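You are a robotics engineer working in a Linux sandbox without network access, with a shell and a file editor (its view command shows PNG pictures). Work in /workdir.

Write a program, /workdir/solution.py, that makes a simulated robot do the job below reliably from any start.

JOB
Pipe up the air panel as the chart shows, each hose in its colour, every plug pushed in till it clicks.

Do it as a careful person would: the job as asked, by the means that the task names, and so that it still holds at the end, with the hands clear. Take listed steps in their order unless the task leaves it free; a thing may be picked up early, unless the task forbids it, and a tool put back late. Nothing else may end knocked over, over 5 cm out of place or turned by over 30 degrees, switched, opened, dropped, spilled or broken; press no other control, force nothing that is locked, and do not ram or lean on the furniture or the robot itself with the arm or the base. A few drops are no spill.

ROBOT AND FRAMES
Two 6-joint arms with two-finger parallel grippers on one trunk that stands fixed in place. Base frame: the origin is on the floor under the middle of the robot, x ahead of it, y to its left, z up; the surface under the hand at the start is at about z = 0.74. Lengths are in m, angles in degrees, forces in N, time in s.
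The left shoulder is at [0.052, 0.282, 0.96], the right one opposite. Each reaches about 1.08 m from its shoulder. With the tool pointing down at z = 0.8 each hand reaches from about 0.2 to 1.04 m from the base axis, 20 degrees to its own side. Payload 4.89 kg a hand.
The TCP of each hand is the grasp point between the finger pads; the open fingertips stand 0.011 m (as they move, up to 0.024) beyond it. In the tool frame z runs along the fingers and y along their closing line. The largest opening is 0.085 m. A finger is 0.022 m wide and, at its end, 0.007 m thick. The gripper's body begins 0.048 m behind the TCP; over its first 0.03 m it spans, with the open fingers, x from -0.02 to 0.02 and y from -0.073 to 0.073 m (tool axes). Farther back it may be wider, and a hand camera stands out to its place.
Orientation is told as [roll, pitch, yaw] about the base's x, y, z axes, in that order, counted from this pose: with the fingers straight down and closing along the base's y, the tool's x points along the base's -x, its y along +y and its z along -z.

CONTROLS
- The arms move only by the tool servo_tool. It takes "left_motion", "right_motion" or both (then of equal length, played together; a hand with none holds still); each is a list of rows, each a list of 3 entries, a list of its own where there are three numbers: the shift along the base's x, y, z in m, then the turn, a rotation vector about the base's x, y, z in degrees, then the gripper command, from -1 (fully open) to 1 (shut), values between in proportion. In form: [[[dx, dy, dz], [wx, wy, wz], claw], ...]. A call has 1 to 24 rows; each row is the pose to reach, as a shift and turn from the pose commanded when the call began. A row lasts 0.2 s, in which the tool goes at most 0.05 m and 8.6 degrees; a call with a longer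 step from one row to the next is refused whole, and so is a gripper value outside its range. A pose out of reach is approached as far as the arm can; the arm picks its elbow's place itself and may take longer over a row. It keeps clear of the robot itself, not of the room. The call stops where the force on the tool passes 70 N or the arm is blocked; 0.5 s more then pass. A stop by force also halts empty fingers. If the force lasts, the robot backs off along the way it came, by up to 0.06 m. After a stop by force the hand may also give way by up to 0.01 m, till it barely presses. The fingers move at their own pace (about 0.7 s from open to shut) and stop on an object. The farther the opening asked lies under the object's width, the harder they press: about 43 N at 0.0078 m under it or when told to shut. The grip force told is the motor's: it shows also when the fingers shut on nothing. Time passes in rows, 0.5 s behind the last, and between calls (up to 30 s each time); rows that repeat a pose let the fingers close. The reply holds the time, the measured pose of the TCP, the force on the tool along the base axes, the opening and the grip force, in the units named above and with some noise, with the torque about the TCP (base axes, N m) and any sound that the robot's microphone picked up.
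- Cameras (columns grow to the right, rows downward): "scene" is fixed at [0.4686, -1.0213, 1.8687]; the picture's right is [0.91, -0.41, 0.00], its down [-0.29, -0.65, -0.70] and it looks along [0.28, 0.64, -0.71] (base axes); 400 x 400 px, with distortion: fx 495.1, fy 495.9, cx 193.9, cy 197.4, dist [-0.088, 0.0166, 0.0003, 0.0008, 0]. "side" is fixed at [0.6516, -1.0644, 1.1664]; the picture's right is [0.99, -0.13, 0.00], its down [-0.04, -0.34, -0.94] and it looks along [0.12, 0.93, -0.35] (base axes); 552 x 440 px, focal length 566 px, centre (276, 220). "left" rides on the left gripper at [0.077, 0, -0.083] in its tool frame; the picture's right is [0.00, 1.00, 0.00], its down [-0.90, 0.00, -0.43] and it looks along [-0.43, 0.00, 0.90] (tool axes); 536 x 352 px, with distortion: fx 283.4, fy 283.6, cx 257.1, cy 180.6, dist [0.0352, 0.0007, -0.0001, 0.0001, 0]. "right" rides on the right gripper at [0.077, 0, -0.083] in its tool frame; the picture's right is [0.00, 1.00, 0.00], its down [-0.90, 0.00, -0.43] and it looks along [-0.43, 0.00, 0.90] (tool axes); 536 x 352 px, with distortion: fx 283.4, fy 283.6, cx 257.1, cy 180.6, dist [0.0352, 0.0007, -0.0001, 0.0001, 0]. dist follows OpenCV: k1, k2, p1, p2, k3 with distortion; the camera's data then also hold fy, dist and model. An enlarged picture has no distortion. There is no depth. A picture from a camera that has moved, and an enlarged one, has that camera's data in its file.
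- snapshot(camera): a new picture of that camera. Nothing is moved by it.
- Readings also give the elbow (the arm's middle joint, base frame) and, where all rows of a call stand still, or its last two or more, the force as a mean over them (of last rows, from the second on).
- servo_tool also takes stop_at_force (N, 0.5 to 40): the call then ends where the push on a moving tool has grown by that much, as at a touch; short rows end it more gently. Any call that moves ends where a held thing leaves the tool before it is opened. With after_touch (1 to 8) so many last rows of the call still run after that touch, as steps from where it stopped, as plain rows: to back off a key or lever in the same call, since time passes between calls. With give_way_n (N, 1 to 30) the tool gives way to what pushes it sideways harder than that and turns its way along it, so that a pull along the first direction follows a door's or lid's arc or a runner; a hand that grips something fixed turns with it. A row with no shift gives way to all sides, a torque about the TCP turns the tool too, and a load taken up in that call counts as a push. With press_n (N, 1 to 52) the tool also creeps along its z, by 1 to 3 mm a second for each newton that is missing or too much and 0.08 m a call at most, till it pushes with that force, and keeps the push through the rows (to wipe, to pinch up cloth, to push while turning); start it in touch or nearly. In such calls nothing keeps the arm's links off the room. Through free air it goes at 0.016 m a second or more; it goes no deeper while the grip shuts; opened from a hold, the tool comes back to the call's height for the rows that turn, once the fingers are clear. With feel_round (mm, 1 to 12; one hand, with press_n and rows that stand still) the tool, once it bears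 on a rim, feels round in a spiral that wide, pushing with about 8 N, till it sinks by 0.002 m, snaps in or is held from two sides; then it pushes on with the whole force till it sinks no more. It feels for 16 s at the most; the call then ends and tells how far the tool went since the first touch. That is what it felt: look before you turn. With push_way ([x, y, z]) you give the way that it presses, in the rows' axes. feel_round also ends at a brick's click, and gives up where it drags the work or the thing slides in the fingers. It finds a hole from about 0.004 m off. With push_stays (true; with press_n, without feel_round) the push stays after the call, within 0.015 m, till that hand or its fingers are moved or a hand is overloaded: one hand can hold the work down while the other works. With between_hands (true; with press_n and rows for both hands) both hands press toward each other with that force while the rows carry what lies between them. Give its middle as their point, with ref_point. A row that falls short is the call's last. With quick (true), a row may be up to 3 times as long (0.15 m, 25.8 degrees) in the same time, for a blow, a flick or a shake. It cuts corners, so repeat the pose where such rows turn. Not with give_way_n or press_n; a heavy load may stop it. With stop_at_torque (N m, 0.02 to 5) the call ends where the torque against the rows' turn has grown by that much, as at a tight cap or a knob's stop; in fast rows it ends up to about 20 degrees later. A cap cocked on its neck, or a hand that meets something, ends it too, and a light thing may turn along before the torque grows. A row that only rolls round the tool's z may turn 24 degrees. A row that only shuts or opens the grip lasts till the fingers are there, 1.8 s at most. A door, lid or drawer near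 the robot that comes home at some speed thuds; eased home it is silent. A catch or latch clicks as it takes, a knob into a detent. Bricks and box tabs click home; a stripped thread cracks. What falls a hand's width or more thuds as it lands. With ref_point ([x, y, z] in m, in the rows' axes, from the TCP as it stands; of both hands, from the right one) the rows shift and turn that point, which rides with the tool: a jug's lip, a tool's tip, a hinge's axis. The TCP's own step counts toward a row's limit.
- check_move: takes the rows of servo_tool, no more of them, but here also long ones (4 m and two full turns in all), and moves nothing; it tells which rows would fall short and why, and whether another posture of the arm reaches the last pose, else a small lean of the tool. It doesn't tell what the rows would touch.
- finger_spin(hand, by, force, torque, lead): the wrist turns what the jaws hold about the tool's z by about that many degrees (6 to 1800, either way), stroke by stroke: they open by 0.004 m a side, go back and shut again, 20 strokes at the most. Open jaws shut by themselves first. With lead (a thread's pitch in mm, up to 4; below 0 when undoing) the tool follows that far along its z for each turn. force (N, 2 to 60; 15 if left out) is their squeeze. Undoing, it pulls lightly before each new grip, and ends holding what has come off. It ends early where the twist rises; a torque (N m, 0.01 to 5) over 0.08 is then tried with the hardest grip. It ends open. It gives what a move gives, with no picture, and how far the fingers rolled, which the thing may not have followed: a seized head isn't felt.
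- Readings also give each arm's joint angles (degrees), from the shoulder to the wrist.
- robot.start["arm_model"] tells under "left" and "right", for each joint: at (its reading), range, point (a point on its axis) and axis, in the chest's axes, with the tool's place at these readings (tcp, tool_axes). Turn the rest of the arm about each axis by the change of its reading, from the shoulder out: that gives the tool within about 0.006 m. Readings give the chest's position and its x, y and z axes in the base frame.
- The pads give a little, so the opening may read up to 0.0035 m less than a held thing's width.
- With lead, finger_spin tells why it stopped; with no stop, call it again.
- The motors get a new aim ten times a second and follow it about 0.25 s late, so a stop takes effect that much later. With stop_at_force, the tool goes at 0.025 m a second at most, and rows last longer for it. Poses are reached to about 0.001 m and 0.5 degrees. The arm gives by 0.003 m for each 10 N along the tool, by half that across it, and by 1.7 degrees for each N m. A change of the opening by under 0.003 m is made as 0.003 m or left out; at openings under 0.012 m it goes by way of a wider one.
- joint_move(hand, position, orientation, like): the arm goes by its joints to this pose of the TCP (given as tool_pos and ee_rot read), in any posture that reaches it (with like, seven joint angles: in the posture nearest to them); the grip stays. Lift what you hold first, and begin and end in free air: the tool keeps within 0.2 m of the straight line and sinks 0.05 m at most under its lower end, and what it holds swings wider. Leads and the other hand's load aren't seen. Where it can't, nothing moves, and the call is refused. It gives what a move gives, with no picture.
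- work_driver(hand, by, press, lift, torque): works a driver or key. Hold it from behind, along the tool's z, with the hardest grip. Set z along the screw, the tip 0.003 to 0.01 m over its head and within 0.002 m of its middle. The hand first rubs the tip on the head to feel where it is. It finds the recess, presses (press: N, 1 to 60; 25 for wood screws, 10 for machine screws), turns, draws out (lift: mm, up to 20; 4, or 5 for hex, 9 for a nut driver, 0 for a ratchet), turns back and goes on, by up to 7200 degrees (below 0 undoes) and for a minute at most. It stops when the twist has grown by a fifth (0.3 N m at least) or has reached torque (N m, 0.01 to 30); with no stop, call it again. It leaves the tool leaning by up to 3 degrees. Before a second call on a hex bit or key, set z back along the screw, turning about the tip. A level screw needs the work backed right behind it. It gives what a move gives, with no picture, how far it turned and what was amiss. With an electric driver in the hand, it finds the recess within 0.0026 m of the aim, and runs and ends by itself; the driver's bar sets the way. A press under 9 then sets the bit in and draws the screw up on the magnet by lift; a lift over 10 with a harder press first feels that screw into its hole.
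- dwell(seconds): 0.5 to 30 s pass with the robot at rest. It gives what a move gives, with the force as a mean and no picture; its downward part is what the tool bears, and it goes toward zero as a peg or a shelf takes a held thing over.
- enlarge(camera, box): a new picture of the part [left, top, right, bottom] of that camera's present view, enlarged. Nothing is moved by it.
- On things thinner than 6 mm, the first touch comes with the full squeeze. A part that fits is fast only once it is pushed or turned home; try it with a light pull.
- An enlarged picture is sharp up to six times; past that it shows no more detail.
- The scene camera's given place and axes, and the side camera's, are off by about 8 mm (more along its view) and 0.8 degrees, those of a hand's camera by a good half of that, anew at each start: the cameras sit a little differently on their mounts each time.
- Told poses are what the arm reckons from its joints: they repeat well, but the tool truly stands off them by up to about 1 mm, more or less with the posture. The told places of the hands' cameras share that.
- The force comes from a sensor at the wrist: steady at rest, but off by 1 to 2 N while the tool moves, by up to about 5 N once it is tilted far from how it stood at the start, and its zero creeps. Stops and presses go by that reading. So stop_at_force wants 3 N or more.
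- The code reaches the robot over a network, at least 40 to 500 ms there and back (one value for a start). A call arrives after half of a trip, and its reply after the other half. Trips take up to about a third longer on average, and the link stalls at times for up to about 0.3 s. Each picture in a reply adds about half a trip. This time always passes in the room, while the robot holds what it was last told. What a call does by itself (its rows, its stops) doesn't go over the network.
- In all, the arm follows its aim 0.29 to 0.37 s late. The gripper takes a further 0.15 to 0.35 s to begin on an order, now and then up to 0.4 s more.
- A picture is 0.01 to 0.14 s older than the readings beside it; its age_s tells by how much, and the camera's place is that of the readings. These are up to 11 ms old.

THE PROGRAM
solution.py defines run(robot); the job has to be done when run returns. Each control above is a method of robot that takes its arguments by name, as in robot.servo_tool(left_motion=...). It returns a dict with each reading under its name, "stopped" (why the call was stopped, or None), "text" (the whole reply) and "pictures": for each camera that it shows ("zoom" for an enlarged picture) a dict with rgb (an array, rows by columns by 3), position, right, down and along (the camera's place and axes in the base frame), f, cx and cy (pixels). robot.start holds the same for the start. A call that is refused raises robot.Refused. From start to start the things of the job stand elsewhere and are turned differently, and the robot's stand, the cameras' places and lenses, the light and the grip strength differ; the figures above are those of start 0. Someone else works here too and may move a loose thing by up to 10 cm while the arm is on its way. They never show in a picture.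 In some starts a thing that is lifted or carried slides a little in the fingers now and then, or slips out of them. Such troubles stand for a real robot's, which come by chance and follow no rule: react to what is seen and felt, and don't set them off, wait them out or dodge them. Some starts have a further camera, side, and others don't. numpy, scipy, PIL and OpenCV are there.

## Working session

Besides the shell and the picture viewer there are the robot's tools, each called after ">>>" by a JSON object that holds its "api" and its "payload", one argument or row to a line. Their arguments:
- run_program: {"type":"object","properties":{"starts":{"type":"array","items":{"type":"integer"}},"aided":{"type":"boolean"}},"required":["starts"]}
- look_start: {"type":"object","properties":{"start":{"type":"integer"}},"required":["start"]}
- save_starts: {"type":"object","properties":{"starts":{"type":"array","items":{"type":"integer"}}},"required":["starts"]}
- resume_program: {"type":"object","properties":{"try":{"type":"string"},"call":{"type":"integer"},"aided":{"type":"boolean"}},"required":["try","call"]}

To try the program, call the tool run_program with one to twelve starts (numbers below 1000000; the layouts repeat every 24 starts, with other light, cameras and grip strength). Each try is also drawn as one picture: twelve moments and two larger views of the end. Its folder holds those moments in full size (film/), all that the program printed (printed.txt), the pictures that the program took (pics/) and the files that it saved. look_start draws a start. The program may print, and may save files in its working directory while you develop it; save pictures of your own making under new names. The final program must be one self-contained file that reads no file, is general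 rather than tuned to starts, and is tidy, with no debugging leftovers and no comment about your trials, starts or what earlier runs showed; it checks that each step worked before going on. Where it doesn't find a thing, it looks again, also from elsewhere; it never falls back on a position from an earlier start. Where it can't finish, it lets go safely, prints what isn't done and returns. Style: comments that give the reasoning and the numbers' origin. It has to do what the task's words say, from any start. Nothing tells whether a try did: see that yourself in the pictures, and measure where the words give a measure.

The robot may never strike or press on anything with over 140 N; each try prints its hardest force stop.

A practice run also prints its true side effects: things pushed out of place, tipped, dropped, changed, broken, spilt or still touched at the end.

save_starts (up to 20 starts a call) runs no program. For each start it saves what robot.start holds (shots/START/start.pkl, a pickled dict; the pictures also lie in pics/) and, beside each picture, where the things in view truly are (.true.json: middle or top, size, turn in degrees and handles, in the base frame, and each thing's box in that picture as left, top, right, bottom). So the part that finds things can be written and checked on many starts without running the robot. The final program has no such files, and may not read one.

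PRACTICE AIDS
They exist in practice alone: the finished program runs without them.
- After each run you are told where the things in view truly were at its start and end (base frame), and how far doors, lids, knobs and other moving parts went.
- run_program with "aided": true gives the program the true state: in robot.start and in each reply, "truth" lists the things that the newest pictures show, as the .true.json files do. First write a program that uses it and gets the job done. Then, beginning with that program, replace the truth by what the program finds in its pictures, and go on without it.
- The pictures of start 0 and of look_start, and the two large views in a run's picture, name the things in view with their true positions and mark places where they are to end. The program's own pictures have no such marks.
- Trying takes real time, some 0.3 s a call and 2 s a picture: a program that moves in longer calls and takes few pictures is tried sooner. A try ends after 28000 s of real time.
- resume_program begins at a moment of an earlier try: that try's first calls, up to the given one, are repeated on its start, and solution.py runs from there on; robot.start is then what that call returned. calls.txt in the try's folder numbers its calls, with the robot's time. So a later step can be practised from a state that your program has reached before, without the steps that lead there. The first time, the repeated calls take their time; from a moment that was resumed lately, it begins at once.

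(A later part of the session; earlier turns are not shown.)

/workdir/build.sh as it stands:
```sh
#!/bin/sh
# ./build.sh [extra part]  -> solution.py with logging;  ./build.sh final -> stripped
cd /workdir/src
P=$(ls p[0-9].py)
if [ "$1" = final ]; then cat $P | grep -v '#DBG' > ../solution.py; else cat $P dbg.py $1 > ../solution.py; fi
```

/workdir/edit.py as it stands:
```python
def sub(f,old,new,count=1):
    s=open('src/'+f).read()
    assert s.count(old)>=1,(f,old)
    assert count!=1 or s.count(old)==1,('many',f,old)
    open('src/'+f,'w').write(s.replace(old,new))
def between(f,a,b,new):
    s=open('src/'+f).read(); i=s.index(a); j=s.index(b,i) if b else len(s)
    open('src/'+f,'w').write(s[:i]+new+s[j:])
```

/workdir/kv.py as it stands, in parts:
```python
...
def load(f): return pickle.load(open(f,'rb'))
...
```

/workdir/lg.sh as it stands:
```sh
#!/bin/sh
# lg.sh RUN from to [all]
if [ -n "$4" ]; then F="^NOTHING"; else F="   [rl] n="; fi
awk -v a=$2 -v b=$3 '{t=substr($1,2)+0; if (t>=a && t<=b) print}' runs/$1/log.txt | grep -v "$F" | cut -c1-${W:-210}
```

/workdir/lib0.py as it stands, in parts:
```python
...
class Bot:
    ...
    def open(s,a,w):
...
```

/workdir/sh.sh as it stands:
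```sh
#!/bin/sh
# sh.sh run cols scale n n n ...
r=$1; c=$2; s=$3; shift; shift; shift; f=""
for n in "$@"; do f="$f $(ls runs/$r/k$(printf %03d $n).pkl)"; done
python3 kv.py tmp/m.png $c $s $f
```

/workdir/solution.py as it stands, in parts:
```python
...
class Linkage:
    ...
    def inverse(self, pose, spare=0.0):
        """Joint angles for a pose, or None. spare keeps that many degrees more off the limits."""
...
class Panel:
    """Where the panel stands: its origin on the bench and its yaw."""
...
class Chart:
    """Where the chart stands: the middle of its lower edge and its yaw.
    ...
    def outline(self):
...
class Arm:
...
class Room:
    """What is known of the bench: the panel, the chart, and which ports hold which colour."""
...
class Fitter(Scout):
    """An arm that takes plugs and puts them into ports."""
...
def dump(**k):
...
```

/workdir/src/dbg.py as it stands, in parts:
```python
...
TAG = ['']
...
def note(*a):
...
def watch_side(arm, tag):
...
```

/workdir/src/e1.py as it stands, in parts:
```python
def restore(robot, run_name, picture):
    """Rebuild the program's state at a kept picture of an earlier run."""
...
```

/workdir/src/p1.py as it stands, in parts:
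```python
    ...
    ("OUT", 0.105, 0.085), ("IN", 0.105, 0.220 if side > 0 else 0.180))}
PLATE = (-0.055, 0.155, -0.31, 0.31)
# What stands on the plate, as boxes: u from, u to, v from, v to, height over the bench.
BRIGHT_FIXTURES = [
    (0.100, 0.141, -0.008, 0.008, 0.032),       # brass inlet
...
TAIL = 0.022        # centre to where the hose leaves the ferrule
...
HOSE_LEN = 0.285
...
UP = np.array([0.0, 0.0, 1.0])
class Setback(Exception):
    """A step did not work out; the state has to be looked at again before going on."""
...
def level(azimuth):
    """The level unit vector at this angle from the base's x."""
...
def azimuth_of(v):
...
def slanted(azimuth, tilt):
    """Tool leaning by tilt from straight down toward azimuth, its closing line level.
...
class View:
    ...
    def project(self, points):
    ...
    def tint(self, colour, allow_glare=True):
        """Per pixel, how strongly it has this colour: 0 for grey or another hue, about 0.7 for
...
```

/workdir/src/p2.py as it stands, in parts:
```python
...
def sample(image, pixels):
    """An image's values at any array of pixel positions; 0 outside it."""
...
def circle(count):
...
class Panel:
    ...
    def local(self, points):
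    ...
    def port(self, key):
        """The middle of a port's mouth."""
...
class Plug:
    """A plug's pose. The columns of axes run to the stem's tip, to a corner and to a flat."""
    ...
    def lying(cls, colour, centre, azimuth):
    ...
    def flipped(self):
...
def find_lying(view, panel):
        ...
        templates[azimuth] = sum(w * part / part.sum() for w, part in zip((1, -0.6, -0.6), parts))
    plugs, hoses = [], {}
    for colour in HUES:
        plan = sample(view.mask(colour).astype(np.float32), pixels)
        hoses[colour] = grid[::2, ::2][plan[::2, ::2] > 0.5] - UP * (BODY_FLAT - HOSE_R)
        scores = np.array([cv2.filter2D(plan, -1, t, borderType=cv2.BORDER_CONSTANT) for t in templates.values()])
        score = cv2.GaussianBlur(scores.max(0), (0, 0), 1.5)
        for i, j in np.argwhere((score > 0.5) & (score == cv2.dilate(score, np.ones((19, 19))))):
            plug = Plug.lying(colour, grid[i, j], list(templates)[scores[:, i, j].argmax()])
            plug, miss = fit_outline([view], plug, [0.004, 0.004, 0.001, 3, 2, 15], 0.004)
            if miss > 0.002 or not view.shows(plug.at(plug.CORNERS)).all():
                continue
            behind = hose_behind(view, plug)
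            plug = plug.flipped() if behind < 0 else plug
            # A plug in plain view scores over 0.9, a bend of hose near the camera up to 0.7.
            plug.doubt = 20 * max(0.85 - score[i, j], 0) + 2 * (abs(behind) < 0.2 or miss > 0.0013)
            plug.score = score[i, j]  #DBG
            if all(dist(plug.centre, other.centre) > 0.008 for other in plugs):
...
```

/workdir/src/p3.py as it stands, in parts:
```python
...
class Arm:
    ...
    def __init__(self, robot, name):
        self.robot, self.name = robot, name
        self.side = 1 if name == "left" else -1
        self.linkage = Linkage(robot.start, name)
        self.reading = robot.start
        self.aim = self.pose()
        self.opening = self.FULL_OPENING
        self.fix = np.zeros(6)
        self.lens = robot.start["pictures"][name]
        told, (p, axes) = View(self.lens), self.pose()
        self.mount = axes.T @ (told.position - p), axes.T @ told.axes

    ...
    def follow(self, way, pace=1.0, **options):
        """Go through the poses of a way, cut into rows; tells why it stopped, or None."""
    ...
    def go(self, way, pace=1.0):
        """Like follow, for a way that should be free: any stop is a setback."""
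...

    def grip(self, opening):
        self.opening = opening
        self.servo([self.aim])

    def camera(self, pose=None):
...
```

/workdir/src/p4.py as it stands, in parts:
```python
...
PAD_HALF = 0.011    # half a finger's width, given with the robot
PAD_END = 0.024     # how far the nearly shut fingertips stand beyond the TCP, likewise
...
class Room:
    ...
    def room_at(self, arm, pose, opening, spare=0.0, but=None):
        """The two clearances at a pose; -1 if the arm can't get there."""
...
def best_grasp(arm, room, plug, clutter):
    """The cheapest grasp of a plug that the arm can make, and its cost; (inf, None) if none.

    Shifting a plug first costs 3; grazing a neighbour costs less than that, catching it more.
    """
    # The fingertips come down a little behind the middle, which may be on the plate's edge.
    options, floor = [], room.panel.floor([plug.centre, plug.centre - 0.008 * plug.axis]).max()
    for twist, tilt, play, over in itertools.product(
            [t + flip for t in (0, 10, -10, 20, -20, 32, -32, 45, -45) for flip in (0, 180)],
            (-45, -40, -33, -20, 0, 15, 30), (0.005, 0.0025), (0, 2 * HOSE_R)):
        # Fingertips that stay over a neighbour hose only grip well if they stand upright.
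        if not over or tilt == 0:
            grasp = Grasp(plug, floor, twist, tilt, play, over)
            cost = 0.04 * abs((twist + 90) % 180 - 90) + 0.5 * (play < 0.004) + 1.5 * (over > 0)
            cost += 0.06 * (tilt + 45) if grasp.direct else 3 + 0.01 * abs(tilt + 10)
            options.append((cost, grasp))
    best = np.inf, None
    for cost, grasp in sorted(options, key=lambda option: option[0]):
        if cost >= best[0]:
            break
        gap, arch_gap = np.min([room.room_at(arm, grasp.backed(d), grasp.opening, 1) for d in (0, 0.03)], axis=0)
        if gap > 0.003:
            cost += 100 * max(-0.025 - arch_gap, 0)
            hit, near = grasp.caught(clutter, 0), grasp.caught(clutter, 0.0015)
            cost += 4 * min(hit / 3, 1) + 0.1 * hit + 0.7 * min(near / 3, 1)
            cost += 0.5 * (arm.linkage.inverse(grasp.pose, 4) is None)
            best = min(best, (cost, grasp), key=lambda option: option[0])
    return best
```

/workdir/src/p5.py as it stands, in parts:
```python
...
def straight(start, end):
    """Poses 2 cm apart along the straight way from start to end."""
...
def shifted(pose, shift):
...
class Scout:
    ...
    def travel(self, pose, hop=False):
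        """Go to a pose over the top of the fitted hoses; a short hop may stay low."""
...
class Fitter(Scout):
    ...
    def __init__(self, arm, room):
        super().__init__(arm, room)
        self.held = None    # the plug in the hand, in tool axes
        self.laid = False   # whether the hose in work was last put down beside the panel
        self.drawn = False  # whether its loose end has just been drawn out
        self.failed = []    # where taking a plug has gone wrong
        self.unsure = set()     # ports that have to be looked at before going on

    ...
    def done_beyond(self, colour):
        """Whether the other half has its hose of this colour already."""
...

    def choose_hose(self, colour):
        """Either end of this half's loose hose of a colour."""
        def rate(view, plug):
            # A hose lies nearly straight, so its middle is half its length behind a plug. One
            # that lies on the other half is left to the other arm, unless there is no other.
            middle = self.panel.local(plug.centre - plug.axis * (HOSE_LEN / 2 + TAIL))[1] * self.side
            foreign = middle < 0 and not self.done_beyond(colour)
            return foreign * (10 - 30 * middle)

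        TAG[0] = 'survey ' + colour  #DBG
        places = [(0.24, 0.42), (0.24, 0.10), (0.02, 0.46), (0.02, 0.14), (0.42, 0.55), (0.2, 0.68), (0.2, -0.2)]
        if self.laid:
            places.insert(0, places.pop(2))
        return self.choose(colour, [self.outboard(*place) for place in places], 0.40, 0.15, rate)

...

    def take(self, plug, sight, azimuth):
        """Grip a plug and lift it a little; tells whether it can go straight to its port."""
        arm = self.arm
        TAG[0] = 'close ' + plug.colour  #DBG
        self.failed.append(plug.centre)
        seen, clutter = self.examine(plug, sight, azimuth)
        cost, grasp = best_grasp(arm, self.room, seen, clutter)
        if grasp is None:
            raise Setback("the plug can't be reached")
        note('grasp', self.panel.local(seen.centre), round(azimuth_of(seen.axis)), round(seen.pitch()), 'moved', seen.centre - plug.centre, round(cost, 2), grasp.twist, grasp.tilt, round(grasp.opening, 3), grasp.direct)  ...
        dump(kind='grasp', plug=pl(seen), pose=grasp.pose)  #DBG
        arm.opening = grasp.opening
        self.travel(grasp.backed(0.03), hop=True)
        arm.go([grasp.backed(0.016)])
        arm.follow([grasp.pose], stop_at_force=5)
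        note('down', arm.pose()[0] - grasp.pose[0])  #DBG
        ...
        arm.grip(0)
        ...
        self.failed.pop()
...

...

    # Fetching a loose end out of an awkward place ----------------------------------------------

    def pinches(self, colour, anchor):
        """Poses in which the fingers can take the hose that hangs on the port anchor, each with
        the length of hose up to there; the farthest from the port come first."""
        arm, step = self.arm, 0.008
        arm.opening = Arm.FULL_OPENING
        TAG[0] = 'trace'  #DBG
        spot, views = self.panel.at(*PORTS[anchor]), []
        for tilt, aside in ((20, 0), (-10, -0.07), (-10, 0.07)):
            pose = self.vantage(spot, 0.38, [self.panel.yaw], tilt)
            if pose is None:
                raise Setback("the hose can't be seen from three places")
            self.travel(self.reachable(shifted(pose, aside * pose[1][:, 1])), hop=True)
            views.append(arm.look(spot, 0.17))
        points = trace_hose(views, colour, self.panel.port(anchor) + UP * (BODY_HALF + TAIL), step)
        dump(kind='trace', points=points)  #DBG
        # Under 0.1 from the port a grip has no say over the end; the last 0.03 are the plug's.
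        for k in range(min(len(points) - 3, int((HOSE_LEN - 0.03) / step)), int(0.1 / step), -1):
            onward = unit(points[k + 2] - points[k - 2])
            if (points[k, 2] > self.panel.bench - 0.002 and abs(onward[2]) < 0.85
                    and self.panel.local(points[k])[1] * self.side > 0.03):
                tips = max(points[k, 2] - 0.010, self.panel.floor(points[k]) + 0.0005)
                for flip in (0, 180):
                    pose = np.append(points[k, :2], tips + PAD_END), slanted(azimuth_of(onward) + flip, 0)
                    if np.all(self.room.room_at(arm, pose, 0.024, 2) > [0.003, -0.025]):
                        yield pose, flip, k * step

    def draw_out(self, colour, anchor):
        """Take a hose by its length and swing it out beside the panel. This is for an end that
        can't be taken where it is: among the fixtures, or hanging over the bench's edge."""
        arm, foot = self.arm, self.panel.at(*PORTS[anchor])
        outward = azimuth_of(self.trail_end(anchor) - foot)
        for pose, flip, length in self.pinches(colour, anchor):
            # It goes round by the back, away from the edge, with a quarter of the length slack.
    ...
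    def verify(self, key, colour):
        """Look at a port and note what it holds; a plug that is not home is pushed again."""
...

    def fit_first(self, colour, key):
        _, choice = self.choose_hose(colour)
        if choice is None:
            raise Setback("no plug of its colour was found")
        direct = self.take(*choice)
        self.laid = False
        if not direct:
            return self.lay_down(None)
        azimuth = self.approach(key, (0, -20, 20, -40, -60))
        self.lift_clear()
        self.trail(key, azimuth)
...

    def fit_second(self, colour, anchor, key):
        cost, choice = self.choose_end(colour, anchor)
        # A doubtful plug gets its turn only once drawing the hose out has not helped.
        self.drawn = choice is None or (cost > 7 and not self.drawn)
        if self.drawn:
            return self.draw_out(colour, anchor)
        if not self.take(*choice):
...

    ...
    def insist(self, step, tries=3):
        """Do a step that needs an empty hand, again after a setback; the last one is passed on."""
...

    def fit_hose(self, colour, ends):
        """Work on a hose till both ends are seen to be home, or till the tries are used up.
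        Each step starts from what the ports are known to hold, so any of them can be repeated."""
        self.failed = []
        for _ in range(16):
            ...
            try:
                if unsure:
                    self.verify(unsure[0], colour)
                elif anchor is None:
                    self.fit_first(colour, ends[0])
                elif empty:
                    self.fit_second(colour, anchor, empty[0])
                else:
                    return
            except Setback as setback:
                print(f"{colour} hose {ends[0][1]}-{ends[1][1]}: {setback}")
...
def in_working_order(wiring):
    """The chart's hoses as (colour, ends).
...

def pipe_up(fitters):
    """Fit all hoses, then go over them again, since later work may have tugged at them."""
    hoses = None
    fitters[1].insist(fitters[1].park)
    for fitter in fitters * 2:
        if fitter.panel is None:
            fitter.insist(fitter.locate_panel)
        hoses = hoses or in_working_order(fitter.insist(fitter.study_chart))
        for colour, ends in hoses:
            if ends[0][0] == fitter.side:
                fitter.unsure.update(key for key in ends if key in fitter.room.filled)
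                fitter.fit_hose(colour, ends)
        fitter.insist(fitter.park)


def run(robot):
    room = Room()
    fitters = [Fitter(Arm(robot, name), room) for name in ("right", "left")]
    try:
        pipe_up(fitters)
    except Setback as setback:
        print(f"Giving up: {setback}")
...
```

```bash
cd /workdir && cat > e.py <<'E'
from edit import *
sub('p1.py','''PLATE = (-0.055, 0.155, -0.31, 0.31)
''','''PLATE = (-0.055, 0.155, -0.31, 0.31)
BENCH_HALF = 0.65   # from the panel's middle to the bench's ends
''')
sub('p2.py','''            plug = Plug.lying(colour, grid[i, j], list(templates)[scores[:, i, j].argmax()])
''','''            # Mottled furniture of nearly this colour has patches of any shape, but no grey round them.
            ground = np.median(sample(view.tint(colour), view.project(grid[i, j] + 0.028 * circle(48))))
            if ground > 0.27 or abs(panel.local(grid[i, j])[1]) > BENCH_HALF:
                continue
            plug = Plug.lying(colour, grid[i, j], list(templates)[scores[:, i, j].argmax()])
''')
between('p5.py','''    def choose_hose(self, colour):''','''        TAG[0] = 'survey''','''    def trespass(self, plug):
        """The extra cost of taking a plug whose hose may be the other half's.

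        A hose lies nearly straight, so its middle is half its length behind a plug. One that
        lies toward the other half is left to the other arm, unless that has its own already.
        """
        middle = self.panel.local(plug.centre - plug.axis * (HOSE_LEN / 2 + TAIL))[1] * self.side
        return 0 if self.done_beyond(plug.colour) else 100 * max(0.07 - middle, 0)

    def choose_hose(self, colour):
        """Either end of this half's loose hose of a colour."""
        def rate(view, plug):
            # Where its hose is hidden or out of the picture, a plug may point either way.
            return max(self.trespass(plug), self.trespass(plug.flipped()) * (plug.doubt >= 2))

''')
sub('p5.py','''    def take(self, plug, sight, azimuth):
        """Grip a plug and lift it a little; tells whether it can go straight to its port."""
''','''    def take(self, plug, sight, azimuth, trespass=np.inf):
        """Grip a plug and lift it a little; tells whether it can go straight to its port.
        trespass is the most that is put up with once the plug is seen from close by."""
''')
sub('p5.py','''        cost, grasp = best_grasp(arm, self.room, seen, clutter)
        if grasp is None:
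''','''        if self.trespass(seen) > trespass:
            raise Setback("the plug turns out to be the other half's")
        cost, grasp = best_grasp(arm, self.room, seen, clutter)
        if grasp is None:
''')
sub('p5.py','''    # Fetching a loose end out of an awkward place ----------------------------------------------
''','''    # Fetching a loose end out of an awkward place ----------------------------------------------

    def rake(self, plug):
        """Draw a loose plug toward the arm, with the shut fingers behind its hose.

        For a grip the hand must stand across the hose. For this it may point outward, which
        reaches 0.1 farther and keeps it off the chart.
        """
        arm, bench = self.arm, self.panel.bench
        self.failed.append(plug.centre)
        out = level(azimuth_of(plug.axis) + 90)
        out *= np.sign(out @ (plug.centre - arm.linkage.foot))
        for pull, behind, beyond, tilt in itertools.product(
                (0.10, 0.05), (0.04, 0.07, 0.0), (0.025, 0.015), (10, 20, 30)):
            axes = slanted(azimuth_of(out), tilt)
            heel = plug.centre - behind * plug.axis + beyond * out
            start = np.append(heel[:2], bench + 0.0005) - axes @ [PAD_HALF, 0, PAD_END], axes
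            end = shifted(start, -(pull + beyond) * out)
            if all(np.all(self.room.room_at(arm, pose, 0.006, 1) > [0.003, -0.025])
                   for pose in [shifted(start, 0.03 * UP), start] + straight(start, end)):
                break
        else:
            raise Setback("there is no room to rake the hose in")
        note('rake', plug.centre, pull, behind, beyond, tilt)  #DBG
        arm.opening = 0.006
        self.travel(shifted(start, 0.03 * UP))
        # Felt for, the bench's height is surer than the 4 mm that the hose stands over it.
        arm.follow([shifted(start, -0.002 * UP)], stop_at_force=3)
        arm.go([shifted(arm.aim, 0.0005 * UP)])
        watch_side(self.arm, 'rake0')  #DBG
        arm.follow([shifted(arm.aim, end[0] - start[0])], stop_at_force=12)
        watch_side(self.arm, 'rake1')  #DBG
        arm.go([shifted(arm.aim, 0.04 * UP)], 0.6)
''')
between('p5.py','''    def fit_first(self, colour, key):''','''        self.laid = False
''','''    def fit_first(self, colour, key):
        cost, choice = self.choose_hose(colour)
        if choice is None:
            raise Setback("no plug of its colour was found")
        # An awkward plug gets its turn only once fetching it out has not helped.
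        self.fetched = cost > 7 and not self.fetched
        if self.fetched:
            return self.rake(choice[0])
        direct = self.take(*choice, trespass=cost + 3)
''')
sub('p5.py','''        # A doubtful plug gets its turn only once drawing the hose out has not helped.
        self.drawn = choice is None or (cost > 7 and not self.drawn)
        if self.drawn:
''','''        self.fetched = choice is None or (cost > 7 and not self.fetched)
        if self.fetched:
''')
sub('p5.py','''        self.drawn = False  # whether its loose end has just been drawn out
''','''        self.fetched = False    # whether it has just been raked in or drawn out
''')
between('p5.py','''    def fit_hose(self, colour, ends):''','''        self.failed = []
        for _''','''    def fit_hose(self, colour, ends):
        """Work on a hose till both ends are seen to be home, or till the tries are used up.
        Each step starts from what the ports are known to hold, so any of them can be repeated."""
''')
sub('p5.py','''        self.failed = []
        for _ in range(16):''','''        self.failed, self.fetched = [], False
        for _ in range(16):''')
sub('p5.py','''                if unsure:
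                    self.verify(unsure[0], colour)
                elif anchor is None:
                    self.fit_first(colour, ends[0])
                elif empty:
                    self.fit_second(colour, anchor, empty[0])
                else:
                    return
''','''                if unsure:
                    self.verify(unsure[0], colour)
                elif anchor is None:
                    self.fit_first(colour, ends[0])
                elif empty:
                    self.fit_second(colour, anchor, empty[0])
                else:
                    return
''')
sub('p3.py','''        self.fix = np.zeros(6)
''','''        self.fix = np.zeros(6)
        self.grips = 0      # how often the fingers were worked, that is, something was handled
''')
sub('p3.py','''    def grip(self, opening):
        self.opening = opening
''','''    def grip(self, opening):
        self.opening = opening
        self.grips += 1
''')
between('p5.py','''def pipe_up(fitters):''','''def run(robot):''','''def pipe_up(fitters):
    """Fit all hoses. Since work on one may tug at the others, go over them all again till a
    round finds nothing to do."""
    hoses = None
    fitters[1].insist(fitters[1].park)
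    for _ in range(4):
        grips = [fitter.arm.grips for fitter in fitters]
        for fitter in fitters:
            if fitter.panel is None:
                fitter.insist(fitter.locate_panel)
            hoses = hoses or in_working_order(fitter.insist(fitter.study_chart))
            for colour, ends in hoses:
                if ends[0][0] == fitter.side:
                    fitter.unsure.update(key for key in ends if key in fitter.room.filled)
                    fitter.fit_hose(colour, ends)
            fitter.insist(fitter.park)
        if grips == [fitter.arm.grips for fitter in fitters]:
            break


''')
E
python3 e.py && ./build.sh && python3 -c "import solution" && grep -n "survey orange" runs/019_start21/log.txt | sed -n 2,4p; awk '$2>=595 && $2<=650 || $3>=595 && $3<=650' runs/019_start21/calls.txt | head -40; head -3 runs/019_start21/calls.txt; cat src/e1.py | tail -12
```

```text
428:[611.4]    pic k089 survey orange
432:[615.0]    pic k090 survey orange
436:[619.8]    pic k091 survey orange
268 595.9 s servo_tool
269 598.2 s servo_tool
270 599.7 s servo_tool
271 600.0 s enlarge
272 611.4 s servo_tool
273 611.8 s enlarge
274 615.0 s servo_tool
275 615.3 s enlarge
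276 619.8 s servo_tool
277 620.1 s enlarge
278 626.4 s servo_tool
279 626.7 s enlarge
280 628.1 s servo_tool
281 628.5 s enlarge
282 630.8 s servo_tool
283 631.9 s servo_tool
284 633.4 s servo_tool
285 635.1 s servo_tool
286 636.1 s servo_tool
287 636.5 s enlarge
288 637.8 s enlarge
289 638.8 s servo_tool
290 640.5 s servo_tool
291 641.8 s servo_tool
292 647.0 s servo_tool
293 647.4 s enlarge
1 2.8 s servo_tool
2 4.8 s servo_tool
3 5.1 s snapshot
    return fit, F

def run(robot):
    name, pic, colour, anchor, key = CASE
    f, F = restore(robot, name, pic)
    f.room.filled.update(FILLED)
    f.fit_hose(colour, [anchor, key])
    f.park()
CASE = '013_start1', 29, 'green', (-1,'A'), (-1,'OUT')
FILLED = {(-1,'P'):'blue', (-1,'AIR'):'blue', (-1,'A'):'green'}
CASE = '013_start8', 58, 'orange', (-1,'B'), (-1,'IN')
FILLED = {(-1,'P'):'blue', (-1,'AIR'):'blue', (-1,'A'):'green', (-1,'OUT'):'green', (-1,'B'):'orange'}
```

```bash
cd /workdir && cat > mk.py <<'E'
# mk.py RUN PIC 'python body'  -> src/e1.py
import sys
body='\n'.join('    '+l for l in sys.argv[3].strip().split('\n'))
open('src/e1.py','w').write(open('src/res.py').read()+f'''
WIRE = {{(s, k): c for s in (-1, 1) for c, ks in (('blue', ('P', 'AIR')), ('green', ('A', 'OUT')), ('orange', ('B', 'IN'))) for k in ks}}
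def run(robot):
    f, F = restore(robot, {sys.argv[1]!r}, {sys.argv[2]})
{body}
''')
E
python3 mk.py 019_start21 94 "
f.room.filled.update({k:c for k,c in WIRE.items() if k not in ((1,'B'),(1,'IN'))})
f.fit_hose('orange', [(1,'B'),(1,'IN')])
f.park()" && ./build.sh e1.py
```

```text
(no output)
```

>>> {"api": "resume_program", "payload": {
  "try": "019_start21",
  "call": 291,
  "aided": true
}}

```text
start 21: the program ran to its end; ended at 1218 s after 297 calls; force stops 0; side effects: none; picture: runs/020_start21/film.png
truly, at the start (base frame, m): blue air hose middle [0.911, 0.129, 0.744]; blue plug middle [0.962, -0.03, 0.746], turned -135.0 degrees; blue plug middle [0.89, 0.295, 0.746], turned 174.0 degrees; green air hose middle [0.918, 0.064, 0.743]; green plug middle [0.903, -0.103, 0.746], turned 179.0 degrees; green plug middle [0.933, 0.231, 0.746], turned -178.0 degrees; orange air hose middle [1.029, 0.083, 0.743]; orange plug middle [0.999, -0.083, 0.746], turned 179.0 degrees; orange plug middle [1.059, 0.248, 0.746], turned 179.0 degrees; blue air hose middle [0.935, -0.324, 0.744]; blue plug middle [0.908, -0.159, 0.746], turned -162.0 degrees; blue plug middle [0.962, -0.49, 0.747], turned -80.0 degrees; green air hose middle [0.929, -0.471, 0.743]; green plug middle [0.976, -0.31, 0.746], turned -173.0 degrees; green plug middle [0.882, -0.633, 0.746], turned -179.0 degrees; orange air hose middle [0.883, -0.443, 0.743]
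truly, at the end (base frame, m): blue air hose middle [0.731, -0.055, 0.857]; blue plug middle [0.715, -0.127, 0.8], turned 124.0 degrees; blue plug middle [0.715, -0.043, 0.8], turned 0.0 degrees; green air hose middle [0.784, -0.045, 0.874]; green plug middle [0.82, -0.065, 0.8], turned 31.0 degrees; green plug middle [0.715, 0.0, 0.8], turned 1.0 degrees; orange air hose middle [1.05, 0.088, 0.743]; orange plug middle [1.001, -0.072, 0.746], turned 157.0 degrees; orange plug middle [1.087, 0.252, 0.746], turned 166.0 degrees; blue air hose middle [0.734, -0.245, 0.855]; blue plug middle [0.715, -0.173, 0.8], turned 38.0 degrees; blue plug middle [0.715, -0.257, 0.8], turned -163.0 degrees; green air hose middle [0.782, -0.255, 0.866]; green plug middle [0.82, -0.235, 0.8], turned 150.0 degrees; green plug middle [0.715, -0.3, 0.8], turned 179.0 degrees; orange air hose middle [0.784, -0.319, 0.884]
orange hose B-IN: the fingers shut to 27 mm, which is no plug
orange hose B-IN: there is no room to rake the hose in
orange hose B-IN: the plug can't be reached
orange hose B-IN: there is no room to rake the hose in
orange hose B-IN: the plug can't be seen from close by
orange hose B-IN: there is no room to rake the hose in
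orange hose B-IN: the plug can't be reached
orange hose B-IN: there is no room to rake the hose in
orange hose B-IN: the plug can't be seen from close by
orange hose B-IN: there is no room to rake the hose in
orange hose B-IN: the plug is not where it was seen
orange hose B-IN: there is no room to rake the hose in
orange hose B-IN: the plug can't be reached
orange hose B-IN: there is no room to rake the hose in
orange hose B-IN: the plug can't be reached
orange hose B-IN: there is no room to rake the hose in
```

```bash
cd /workdir && cat > off.py <<'E'
import pickle,numpy as np
import solution as S
S.note=lambda *a:None
def dumps(d):
    D=[]
    with open('runs/'+d+'/dump.pkl','rb') as f:
        while True:
            try: D.append(pickle.load(f))
            except EOFError: return D
def world(d,name):
    class R: start=pickle.load(open(f'shots/{int(d.split("start")[1])%24}/start.pkl','rb'))
    room=S.Room(); f=S.Fitter(S.Arm(R,name),room)
    for x in dumps(d):
        if x['kind']=='cal' and x['arm']==name: room.panel=f.panel=S.Panel(x['origin'],x['yaw'])
        if x['kind']=='chart': room.chart=S.Chart(x['origin'],x['yaw'])
    return f
E
cat > t29.py <<'E'
from off import *
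from solution import *
f=world('019_start21','left'); arm=f.arm
print(f.room.chart.origin,f.room.chart.yaw,f.room.chart.outline())
for plug in (Plug.lying('orange',[1.083,0.246,0.747],83),Plug.lying('orange',[1.003,-0.066,0.747],-109)):
    out = level(azimuth_of(plug.axis) + 90)
    out *= np.sign(out @ (plug.centre - arm.linkage.foot))
    for behind in (0,0.04):
      for tilt in (10,20,30,40,50):
        axes = slanted(azimuth_of(out), tilt)
        heel = plug.centre - behind * plug.axis + 0.02 * out
        start = np.append(heel[:2], f.panel.bench + 0.0005) - axes @ [PAD_HALF, 0, PAD_END], axes
        print(behind,tilt,arm.linkage.inverse(start,1), f.room.room_at(arm,start,0.006,1), f.room.room_at(arm,shifted(start,-.1*out),0.006,1))
E
python3 t29.py
```

```text
[ 1.0559 -0.1998  0.7392] 2.3203587904226164 [[ 1.0644 -0.4116  0.7392]
 [ 1.0473  0.012   0.7392]
 [ 1.1986  0.0182  1.0016]
 [ 1.2158 -0.4055  1.0016]]
0 10 None [-1. -1.] [-1. -1.]
0 20 None [-1. -1.] [0.0056 0.95  ]
0 30 None [-1. -1.] [0.006 0.95 ]
0 40 [  1.4553  88.7992  13.0967 141.7637  86.4392  -4.253 ] [0.0061 0.95  ] [0.0061 0.95  ]
0 50 [  1.2332  85.5044  26.8352 162.1964  85.5854  -3.7142] [0.003 0.95 ] [0.003 0.95 ]
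0.04 10 None [-1. -1.] [-1. -1.]
0.04 20 None [-1. -1.] [0.0056 0.95  ]
0.04 30 None [-1. -1.] [0.006 0.95 ]
0.04 40 None [-1. -1.] [0.0061 0.95  ]
0.04 50 [  3.9142  86.4724  24.7577 161.1892  87.6366  -1.9847] [0.003 0.95 ] [0.003 0.95 ]
0 10 None [-1. -1.] [-1. -1.]
0 20 None [-1. -1.] [0.0056 0.95  ]
0 30 None [-1. -1.] [0.006 0.95 ]
0 40 None [-1. -1.] [-0.0128  0.95  ]
0 50 None [-1. -1.] [-0.0162  0.95  ]
0.04 10 None [-1. -1.] [-1. -1.]
0.04 20 None [-1. -1.] [0.0056 0.95  ]
0.04 30 None [-1. -1.] [0.0031 0.95  ]
0.04 40 None [-1. -1.] [-0.013  0.95 ]
0.04 50 None [-1. -1.] [-0.0292  0.95  ]
```

```bash
cd /workdir && cat > e.py <<'E'
from edit import *
sub('p5.py','''        for pull, behind, beyond, tilt in itertools.product(
                (0.10, 0.05), (0.04, 0.07, 0.0), (0.025, 0.015), (10, 20, 30)):
            axes = slanted(azimuth_of(out), tilt)
            heel = plug.centre - behind * plug.axis + beyond * out
            start = np.append(heel[:2], bench + 0.0005) - axes @ [PAD_HALF, 0, PAD_END], axes
''','''        for pull, behind, tilt, beyond, flip in itertools.product(
                (0.12, 0.06), (0.04, 0.07, 0.0), range(10, 66, 9), (0.025, 0.015), (1, -1)):
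            axes = slanted(azimuth_of(flip * out), flip * tilt)
            heel = plug.centre - behind * plug.axis + beyond * out
            start = np.append(heel[:2], bench + 0.0005) - axes @ [flip * PAD_HALF, 0, PAD_END], axes
''')
sub('p5.py','''note('rake', plug.centre, pull, behind, beyond, tilt)''','''note('rake', plug.centre, pull, behind, beyond, tilt, flip)''')
E
python3 e.py; ./build.sh; cat > t29.py <<'E'
from off import *
from solution import *
f=world('019_start21','left'); arm=f.arm
S.note=print
class Stop(Exception): pass
def tr(*a,**k): raise Stop
f.travel=tr
for plug in (Plug.lying('orange',[1.083,0.246,0.747],83),Plug.lying('orange',[1.003,-0.066,0.747],-109),Plug.lying('orange',[1.13,0.246,0.747],83),Plug.lying('orange',[1.17,0.246,0.747],83),Plug.lying('orange',[1.05,0.246,0.747],83),Plug.lying('orange',[1.08,0.4,0.747],100),Plug.lying('orange',[1.08,0.1,0.747],70)):
    try: f.rake(plug)
    except Stop: pass
    except Setback as e: print(plug.centre,e)
E
time python3 t29.py
```

```text
rake [1.083 0.246 0.747] 0.12 0.04 0.025 46 1
[ 1.003 -0.066  0.747] there is no room to rake the hose in
[1.13  0.246 0.747] there is no room to rake the hose in
[1.17  0.246 0.747] there is no room to rake the hose in
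rake [1.05  0.246 0.747] 0.12 0.04 0.015 28 1
rake [1.08  0.4   0.747] 0.12 0.04 0.015 37 1
[1.08  0.1   0.747] there is no room to rake the hose in
real	0m1.144s
user	0m1.216s
sys	0m0.081s
```

```bash
cd /workdir && cat > t30.py <<'E'
from off import *
from solution import *
f=world('019_start21','left'); arm=f.arm; L=arm.linkage
print(L.foot,L.upper,L.fore,L.offset,L.knuckle,L.hand,L.low,L.high)
for y in (-0.2,-0.07,0.1,0.25,0.4,0.55):
    row=[]
    for tilt in (0,20,30,45,60):
        best=(0,)
        for az in range(-70,71,10):
          for flip in (1,-1):
            axes=slanted(az+(180 if flip<0 else 0),flip*tilt)
            for x in np.arange(1.2,0.8,-0.005):
                if L.inverse((np.array([x,y,0.7405])-axes@[flip*PAD_HALF,0,PAD_END],axes),1) is not None:
                    best=max(best,(round(x,3),az,flip));break
        row.append((tilt,*best))
    print(y,row)
E
python3 t30.py | sed 's/np.float64//g'
```

```text
[0.0599 0.4198 0.9599] 0.42505489650226125 0.3919686684702653 0.13398477999999997 0.10001554 0.24203007999999998 [-170.  -95.    2.  -66. -170. -175.] [170. 112. 164. 273. 170. 175.]
-0.2 [(0, 0), (20, (0.84), -30, 1), (30, (0.885), -30, 1), (45, (0.93), -30, 1), (60, (0.945), -30, 1)]
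-0.07 [(0, (0.84), 70, 1), (20, (0.93), -30, 1), (30, (0.97), -30, 1), (45, (1.01), -30, 1), (60, (1.025), -30, 1)]
0.1 [(0, (0.925), 70, 1), (20, (1.005), -20, 1), (30, (1.04), -10, 1), (45, (1.08), -20, 1), (60, (1.095), -20, 1)]
0.25 [(0, (0.96), 70, 1), (20, (1.04), 0, 1), (30, (1.075), 0, 1), (45, (1.115), -10, 1), (60, (1.125), 0, 1)]
0.4 [(0, (0.975), 70, 1), (20, (1.055), 10, 1), (30, (1.09), 10, 1), (45, (1.125), 10, 1), (60, (1.14), 0, 1)]
0.55 [(0, (0.97), -70, 1), (20, (1.045), 20, 1), (30, (1.08), 20, 1), (45, (1.12), 10, 1), (60, (1.13), 10, 1)]
```

```bash
cd /workdir && python3 mk.py 019_start21 94 "
f.room.filled.update({k:c for k,c in WIRE.items() if k not in ((1,'B'),(1,'IN'))})
cost, choice = f.choose_hose('orange')
f.rake(choice[0])
f.fit_hose('orange', [(1,'B'),(1,'IN')])
f.park()" && ./build.sh e1.py
```

```text
(no output)
```

>>> {"api": "resume_program", "payload": {
  "try": "019_start21",
  "call": 291,
  "aided": true
}}

```text
start 21: the program ran to its end; ended at 801 s after 68 calls; force stops 0; side effects: none; picture: runs/021_start21/film.png
truly, at the start (base frame, m): blue air hose middle [0.911, 0.129, 0.744]; blue plug middle [0.962, -0.03, 0.746], turned -135.0 degrees; blue plug middle [0.89, 0.295, 0.746], turned 174.0 degrees; green air hose middle [0.918, 0.064, 0.743]; green plug middle [0.903, -0.103, 0.746], turned 179.0 degrees; green plug middle [0.933, 0.231, 0.746], turned -178.0 degrees; orange air hose middle [1.029, 0.083, 0.743]; orange plug middle [0.999, -0.083, 0.746], turned 179.0 degrees; orange plug middle [1.059, 0.248, 0.746], turned 179.0 degrees; blue air hose middle [0.935, -0.324, 0.744]; blue plug middle [0.908, -0.159, 0.746], turned -162.0 degrees; blue plug middle [0.962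, -0.49, 0.747], turned -80.0 degrees; green air hose middle [0.929, -0.471, 0.743]; green plug middle [0.976, -0.31, 0.746], turned -173.0 degrees; green plug middle [0.882, -0.633, 0.746], turned -179.0 degrees; orange air hose middle [0.883, -0.443, 0.743]
truly, at the end (base frame, m): blue air hose middle [0.731, -0.055, 0.857]; blue plug middle [0.715, -0.127, 0.8], turned 124.0 degrees; blue plug middle [0.715, -0.043, 0.8], turned 0.0 degrees; green air hose middle [0.784, -0.045, 0.874]; green plug middle [0.82, -0.065, 0.8], turned 31.0 degrees; green plug middle [0.715, 0.0, 0.8], turned 1.0 degrees; orange air hose middle [0.787, 0.052, 0.885]; orange plug middle [0.82, 0.07, 0.8], turned 2.0 degrees; orange plug middle [0.715, 0.043, 0.8], turned 4.0 degrees; blue air hose middle [0.734, -0.245, 0.855]; blue plug middle [0.715, -0.173, 0.8], turned 38.0 degrees; blue plug middle [0.715, -0.257, 0.8], turned -163.0 degrees; green air hose middle [0.782, -0.255, 0.866]; green plug middle [0.82, -0.235, 0.8], turned 150.0 degrees; green plug middle [0.715, -0.3, 0.8], turned 179.0 degrees; orange air hose middle [0.784, -0.319, 0.884]
```

```bash
cd /workdir && W=200 ./lg.sh 021_start21 0 720 all | grep -v "scan\|pic k" | head -40; grep "rake[01]" runs/021_start21/log.txt; N=$(grep "rake[01]" runs/021_start21/log.txt | sed 's/.*pic k0*\([0-9]*\).*/\1/'); ./sh.sh 021_start21 3 0.8 $N $(( $(echo $N | cut -d' ' -f2) + 1 ))
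```

```text
[646.9]    l n=21  p=[0.9256, 0.275, 1.0482] q=[0, 60, 14, 79, 89, -9] F=[1.2, 0.7, 0.2] w=0.0851  
[646.9] option [1.0824 0.2447 0.7473] 5.65 (225, -45, False)
[650.3]    l n=7  p=[0.8815, -0.0115, 1.0381] q=[19, 62, 15, 92, 88, -9] F=[0.9, 0.8, 0.2] w=0.0851  
[650.3] option [ 1.002  -0.0678  0.7472] 15.0 None
[654.1]    l n=8  p=[0.7851, 0.3105, 1.0455] q=[-2, 40, 48, 78, 90, -2] F=[0.0, -0.3, -0.1] w=0.0851  
[654.1] rake [1.0824 0.2447 0.7473] 0.12 0.04 0.025 46 1
[658.4]    l n=12  p=[1.0941, 0.2035, 0.796] q=[4, 86, 18, 150, 90, 0] F=[2.0, 1.3, -0.2] w=0.0056  
[660.6]    l n=1 {'stop_at_force': 3} p=[1.0941, 0.2035, 0.7647] q=[4, 90, 14, 150, 90, 0] F=[2.1, 1.3, 1.2] w=0.0056  
[661.7]    l n=1  p=[1.0941, 0.2036, 0.7647] q=[4, 90, 15, 150, 90, 0] F=[2.4, 1.1, 1.5] w=0.0056  
[669.1]    l n=4 {'stop_at_force': 12} p=[0.9498, 0.2161, 0.7649] q=[4, 65, 71, 182, 90, 0] F=[3.4, 1.0, 0.5] w=0.0056  
[670.9]    l n=2  p=[0.9495, 0.2164, 0.804] q=[4, 61, 72, 179, 90, 0] F=[1.8, 1.0, -1.4] w=0.0056  
[674.7]    l n=10  p=[0.9254, 0.2748, 1.0479] q=[0, 61, 13, 78, 89, -9] F=[0.6, 0.5, 0.2] w=0.0851  
[674.7] option [0.9513 0.256  0.7472] 0.8 (-20, -45, True)
[678.1]    l n=7  p=[0.8808, -0.0115, 1.0378] q=[19, 62, 15, 92, 88, -8] F=[0.8, 0.4, -0.6] w=0.0851  
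[678.1] option [ 1.0028 -0.0627  0.7472] 6.37 (45, -45, False)
[683.3]    l n=14  p=[0.884, 0.1989, 0.8411] q=[12, 60, 45, 107, 110, -94] F=[1.2, 0.5, -0.4] w=0.0699  
[684.9]    l n=1  p=[0.9222, 0.1883, 0.841] q=[12, 69, 27, 98, 110, -94] F=[1.2, 0.8, -0.5] w=0.0699  
[684.9] pinpoint [0.9524 0.2565 0.7455] 94 0.5 miss 0.12 behind 0.78 fill 0.87
[684.9] grasp [0.2368 0.4067 0.0047] 94 0 moved [ 0.001   0.0005 -0.0017] 0.8 -20 -45 0.032 True
[687.6]    l n=4  p=[0.948, 0.2443, 0.7962] q=[13, 77, 27, 107, 134, -94] F=[3.2, 1.1, -1.1] w=0.0318  
[688.7]    l n=1  p=[0.948, 0.2443, 0.7819] q=[14, 78, 27, 108, 134, -94] F=[3.2, 1.6, -1.5] w=0.0318  
[690.2]    l n=1 {'stop_at_force': 5} p=[0.9484, 0.2442, 0.7655] q=[14, 79, 27, 110, 134, -94] F=[3.4, 1.2, -1.1] w=0.0318  
[690.2] down [-0.0002  0.0002 -0.0006]
[692.0]    l n=1  p=[0.9478, 0.2442, 0.7657] q=[14, 79, 27, 109, 134, -94] F=[3.4, 1.1, -0.4] w=0.0148  
[693.2]    l n=1  p=[0.948, 0.2436, 0.7853] q=[14, 78, 27, 108, 134, -94] F=[3.5, 1.6, -1.2] w=0.0148  
[693.2] measure 0.79 [ 2.3678  0.5255 -2.5917] [-2.5307 -1.744  -1.0585] w 0.0148 behind 0.36
[693.2] hold slant 43 covered 13 past -3.1
[693.2] approach (1, 'B') [0.0091 0.0137 0.0011 0.0169 0.0169]
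[699.6]    l n=12  p=[0.8499, 0.2635, 1.1104] q=[2, 49, 25, 73, 90, -105] F=[0.5, 0.4, -0.1] w=0.0148  
[703.7]    l n=16  p=[0.7892, 0.3519, 1.1152] q=[-5, 33, 51, 84, 90, -35] F=[0.3, 0.3, -0.1] w=0.0148  
[707.6]    l n=15  p=[0.7382, 0.3795, 1.046] q=[-10, 13, 111, 167, 83, -8] F=[2.6, 1.4, -1.2] w=0.0148  
[713.4]    l n=18  p=[0.6985, 0.0429, 0.853] q=[26, 41, 102, 184, 107, 19] F=[2.3, 1.9, -1.3] w=0.0148  
[714.5]    l n=1  p=[0.6978, 0.0431, 0.845] q=[26, 42, 102, 185, 107, 19] F=[2.4, 1.4, -0.7] w=0.0148  
[714.5] measure 0.83 [-0.5359  0.0574  1.6075] [-1.7498  3.7504  0.1992] w 0.0148 behind 0.29
[714.5] hold slant 47 covered 11 past -1.9
[714.5] ring [-0.9322 -0.081  -0.3607] 0.77
[719.4]    l n=1  p=[0.6947, 0.0437, 0.8394] q=[26, 44, 104, 191, 109, 19] F=[2.9, 1.6, -1.0] w=0.0148  
[661.7]    pic k004 rake0
[669.1]    pic k005 rake1
```

View /workdir/tmp/m.png

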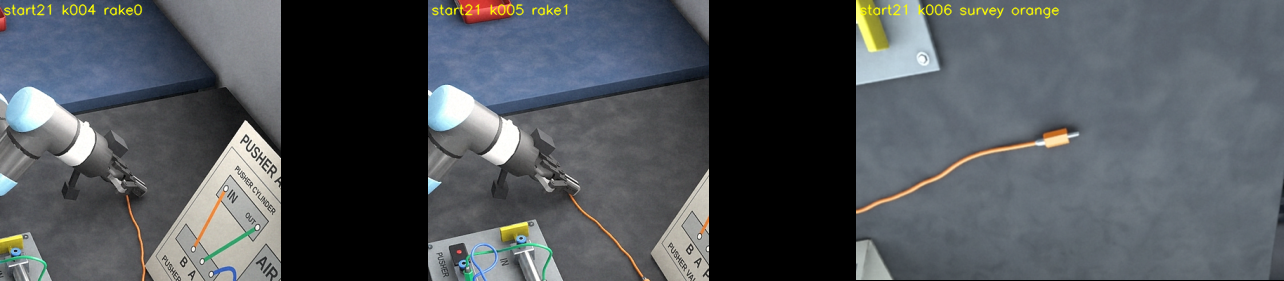

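```bash
cd /workdir && cat > e.py <<'E'
from edit import *
sub('p5.py','(0.12, 0.06), (0.04','(0.10, 0.05), (0.04')
sub('p4.py','''            cost = 0.04 * abs((twist + 90) % 180 - 90) + 0.5 * (play < 0.004) + 1.5 * (over > 0)
''','''            skew = abs((twist + 90) % 180 - 90)
            # At 45 degrees a body may jam corner to corner, or shoot out of the jaws.
            cost = 0.04 * skew + 2.2 * (skew > 40) + 0.5 * (play < 0.004) + 1.5 * (over > 0)
''')
E
python3 e.py; tail -3 runs/011_start0/calls.txt; tail -5 runs/011_start0/log.txt | cut -c1-200; grep "pic k" runs/011_start0/log.txt | tail -2; grep -n " r n=" runs/011_start0/log.txt | tail -2; grep "pic k" runs/011_start0/log.txt | awk '{print $1,$3,$4,$5,$6}' | sed -n 1,200p | tr '\n' ';' | cut -c1-1500
```

```text
379 739.5 s servo_tool
380 739.7 s enlarge
381 743.7 s servo_tool
[736.7] push 24 0.011517489064651998
[738.2]    l n=1  p=[0.7699, 0.1385, 0.8177] q=[-1, 47, 84, 129, 48, -92] F=[-0.6, -0.6, -0.6] w=0.0265  
[739.5]    l n=2  p=[0.7699, 0.1658, 0.8668] q=[-3, 42, 83, 122, 48, -95] F=[-0.6, -0.7, -1.6] w=0.0265  
[739.5]    pic k109 seated
[743.7]    l n=15  p=[0.4493, 0.5509, 1.0996] q=[-37, -14, 108, 94, 90, -37] F=[-0.1, -0.3, -0.1] w=0.0265  
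[731.0]    pic k108 port (1, 'IN')
[739.5]    pic k109 seated
289:[366.0]    r n=2  p=[0.7696, -0.328, 0.8654] q=[-17, 41, 82, 106, 47, -116] F=[1.0, 0.7, 0.2] w=0.0265  
291:[370.5]    r n=16  p=[0.4491, -0.5499, 1.0994] q=[-37, -14, 108, 94, 90, -37] F=[0.1, -0.5, 0.5] w=0.0265  
[4.3] k001 over  ;[8.2] k002 cal  ;[13.9] k003 cal  ;[17.6] k004 cal  ;[19.4] k005 cal  ;[23.7] k006 chart  ;[27.2] k007 survey blue ;[31.9] k008 close blue ;[42.0] k009 held  ;[48.6] k010 hang  ;[55.0] k011 port (-1, 'AIR');[72.1] k012 seated  ;[75.5] k013 end blue ;[77.8] k014 end blue ;[82.5] k015 close blue ;[89.9] k016 held  ;[89.9] k017 setback  ;[112.5] k018 end blue ;[114.8] k019 end blue ;[117.3] k020 end blue ;[119.8] k021 end blue ;[124.7] k022 close blue ;[148.3] k023 end blue ;[153.0] k024 close blue ;[162.2] k025 held  ;[169.4] k026 port (-1, 'P');[178.3] k027 seated  ;[182.2] k028 survey green ;[187.1] k029 close green ;[197.1] k030 held  ;[203.5] k031 hang  ;[210.1] k032 port (-1, 'A');[212.4] k033 port (-1, 'A');[220.9] k034 seated  ;[224.6] k035 end green ;[229.2] k036 close green ;[237.1] k037 held  ;[239.7] k038 setback  ;[246.6] k039 end green ;[248.9] k040 end green ;[251.4] k041 end green ;[256.7] k042 close green ;[264.1] k043 held  ;[271.1] k044 port (-1, 'OUT');[279.5] k045 seated  ;[283.9] k046 survey orange ;[288.4] k047 close orange ;[298.3] k048 held  ;[304.1] k049 hang  ;[310.5] k050 port (-1, 'B');[327.6] k051 seated  ;[331.1] k052 end orange ;[335.7] k053 close orange ;[343.2] k054 held  ;[350.5] k055 port (-1, 'IN');[366.0] k056 seated  ;[374.2] k057 over  ;[378.3] k058 cal  ;[383.9] k059 cal  ;[387.6] k060 cal  ;[389.4] k061 cal  ;[393.6] k062 survey blue ;[396.7] k063 survey blue ;[404.3] k064 close blue ;[415.3] k065 held  ;[425.9] k066 ha
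```

```bash
cd /workdir && python3 -c "
from off import *
print([(x['kind'],x['n']) for x in dumps('011_start0') if x['kind'] in ('cal','chart')])"; python3 mk.py 011_start0 109 "
F['right'].arm.fix = pickle.load(open('/workdir/runs/011_start0/k056.pkl','rb'))['fix']
f.room.filled.update(WIRE)
for g in F.values():
    for colour, ends in (('blue', ('P', 'AIR')), ('green', ('A', 'OUT')), ('orange', ('B', 'IN'))):
        ends = [(g.side, k) for k in ends]
        g.unsure.update(ends)
        g.fit_hose(colour, ends)
    g.park()" && ./build.sh e1.py
```

```text
[('cal', 5), ('chart', 6), ('cal', 61)]
```

>>> {"api": "resume_program", "payload": {
  "try": "011_start0",
  "call": 381,
  "aided": true
}}

```text
start 0: the program ran to its end; ended at 916 s after 68 calls; force stops 0; side effects: none; picture: runs/022_start0/film.png
truly, at the start (base frame, m): blue air hose middle [0.857, 0.149, 0.743]; blue plug middle [0.852, -0.018, 0.746], turned -173.0 degrees; blue plug middle [0.862, 0.317, 0.746], turned -173.0 degrees; green air hose middle [0.886, 0.074, 0.743]; green plug middle [0.864, -0.092, 0.746], turned 180.0 degrees; green plug middle [0.908, 0.241, 0.746], turned 179.0 degrees; orange air hose middle [0.961, 0.16, 0.743]; orange plug middle [0.925, -0.005, 0.746], turned 178.0 degrees; orange plug middle [0.996, 0.324, 0.746], turned 177.0 degrees; blue air hose middle [0.904, -0.317, 0.744]; blue plug middle [0.902, -0.149, 0.746], turned -155.0 degrees; blue plug middle [0.907, -0.485, 0.746], turned 176.0 degrees; green air hose middle [0.95, -0.377, 0.743]; green plug middle [0.954, -0.209, 0.746], turned 179.0 degrees; green plug middle [0.947, -0.545, 0.746], turned 179.0 degrees; orange air hose middle [0.905, -0.29, 0.743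]
truly, at the end (base frame, m): blue air hose middle [0.7, -0.032, 0.822]; blue plug middle [0.665, 0.007, 0.8], turned 54.0 degrees; blue plug middle [0.665, -0.077, 0.8], turned 91.0 degrees; green air hose middle [0.73, 0.004, 0.884]; green plug middle [0.77, -0.015, 0.8], turned 29.0 degrees; green plug middle [0.665, 0.05, 0.8], turned 1.0 degrees; orange air hose middle [0.739, 0.098, 0.884]; orange plug middle [0.77, 0.12, 0.8], turned 29.0 degrees; orange plug middle [0.665, 0.093, 0.8], turned -1.0 degrees; blue air hose middle [0.673, -0.218, 0.838]; blue plug middle [0.665, -0.207, 0.8], turned -39.0 degrees; blue plug middle [0.665, -0.123, 0.8], turned 174.0 degrees; green air hose middle [0.721, -0.189, 0.878]; green plug middle [0.77, -0.185, 0.8], turned 137.0 degrees; green plug middle [0.665, -0.25, 0.8], turned -151.0 degrees; orange air hose middle [0.729, -0.257, 0.878]
```

```bash
cd /workdir && grep "lift\|push\|SETB\|approach" runs/022_start0/log.txt | cut -c1-150
```

```text
[747.1] lift (-1, 'P') 0 inf
[748.9] lift (-1, 'P') -22 inf
[751.3] lift (-1, 'P') 22 inf
[753.2] lift (-1, 'AIR') 0 2.1
[758.8] lift (-1, 'AIR') -22 2.7
[764.8] lift (-1, 'AIR') 22 1.9
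[764.8] approach (-1, 'AIR') [ 0.0025  0.0126 -0.0045  0.0176  0.0198]
[778.0] push 22 -0.012214349665483244  0.0151 43.3
[779.1] push 34 -0.012511920842595177  0.0149 42.5
[782.5] lift (-1, 'AIR') None -0.2
[806.2] approach (-1, 'P') [ 0.0136  0.0101  0.0106  0.0002 -0.0082]
[842.5]    r n=2 {'press_n': 9, 'push_way': [0, 0, -1], 'feel_round': 2} p=[0.6462, -0.2013, 0.8211] q=[19, 43, 120, 208, 118, 25] F=[0.6, -0.9, 9.0] 
[843.8] push 22 -0.01278791391315865 snap 0.014 38.0
[847.2] lift (-1, 'P') None -0.5
[852.7] lift (-1, 'A') 0 -0.4
[858.2] lift (-1, 'OUT') 0 -0.1
[863.9] lift (-1, 'B') 0 0.4
[869.2] lift (-1, 'IN') 0 0.3
[880.2] lift (1, 'P') 0 -0.1
[885.4] lift (1, 'AIR') 0 -0.1
[890.8] lift (1, 'A') 0 -0.0
[896.1] lift (1, 'OUT') 0 inf
[898.0] lift (1, 'OUT') -22 -0.1
[903.6] lift (1, 'B') 0 0.4
[908.9] lift (1, 'IN') 0 0.2
```

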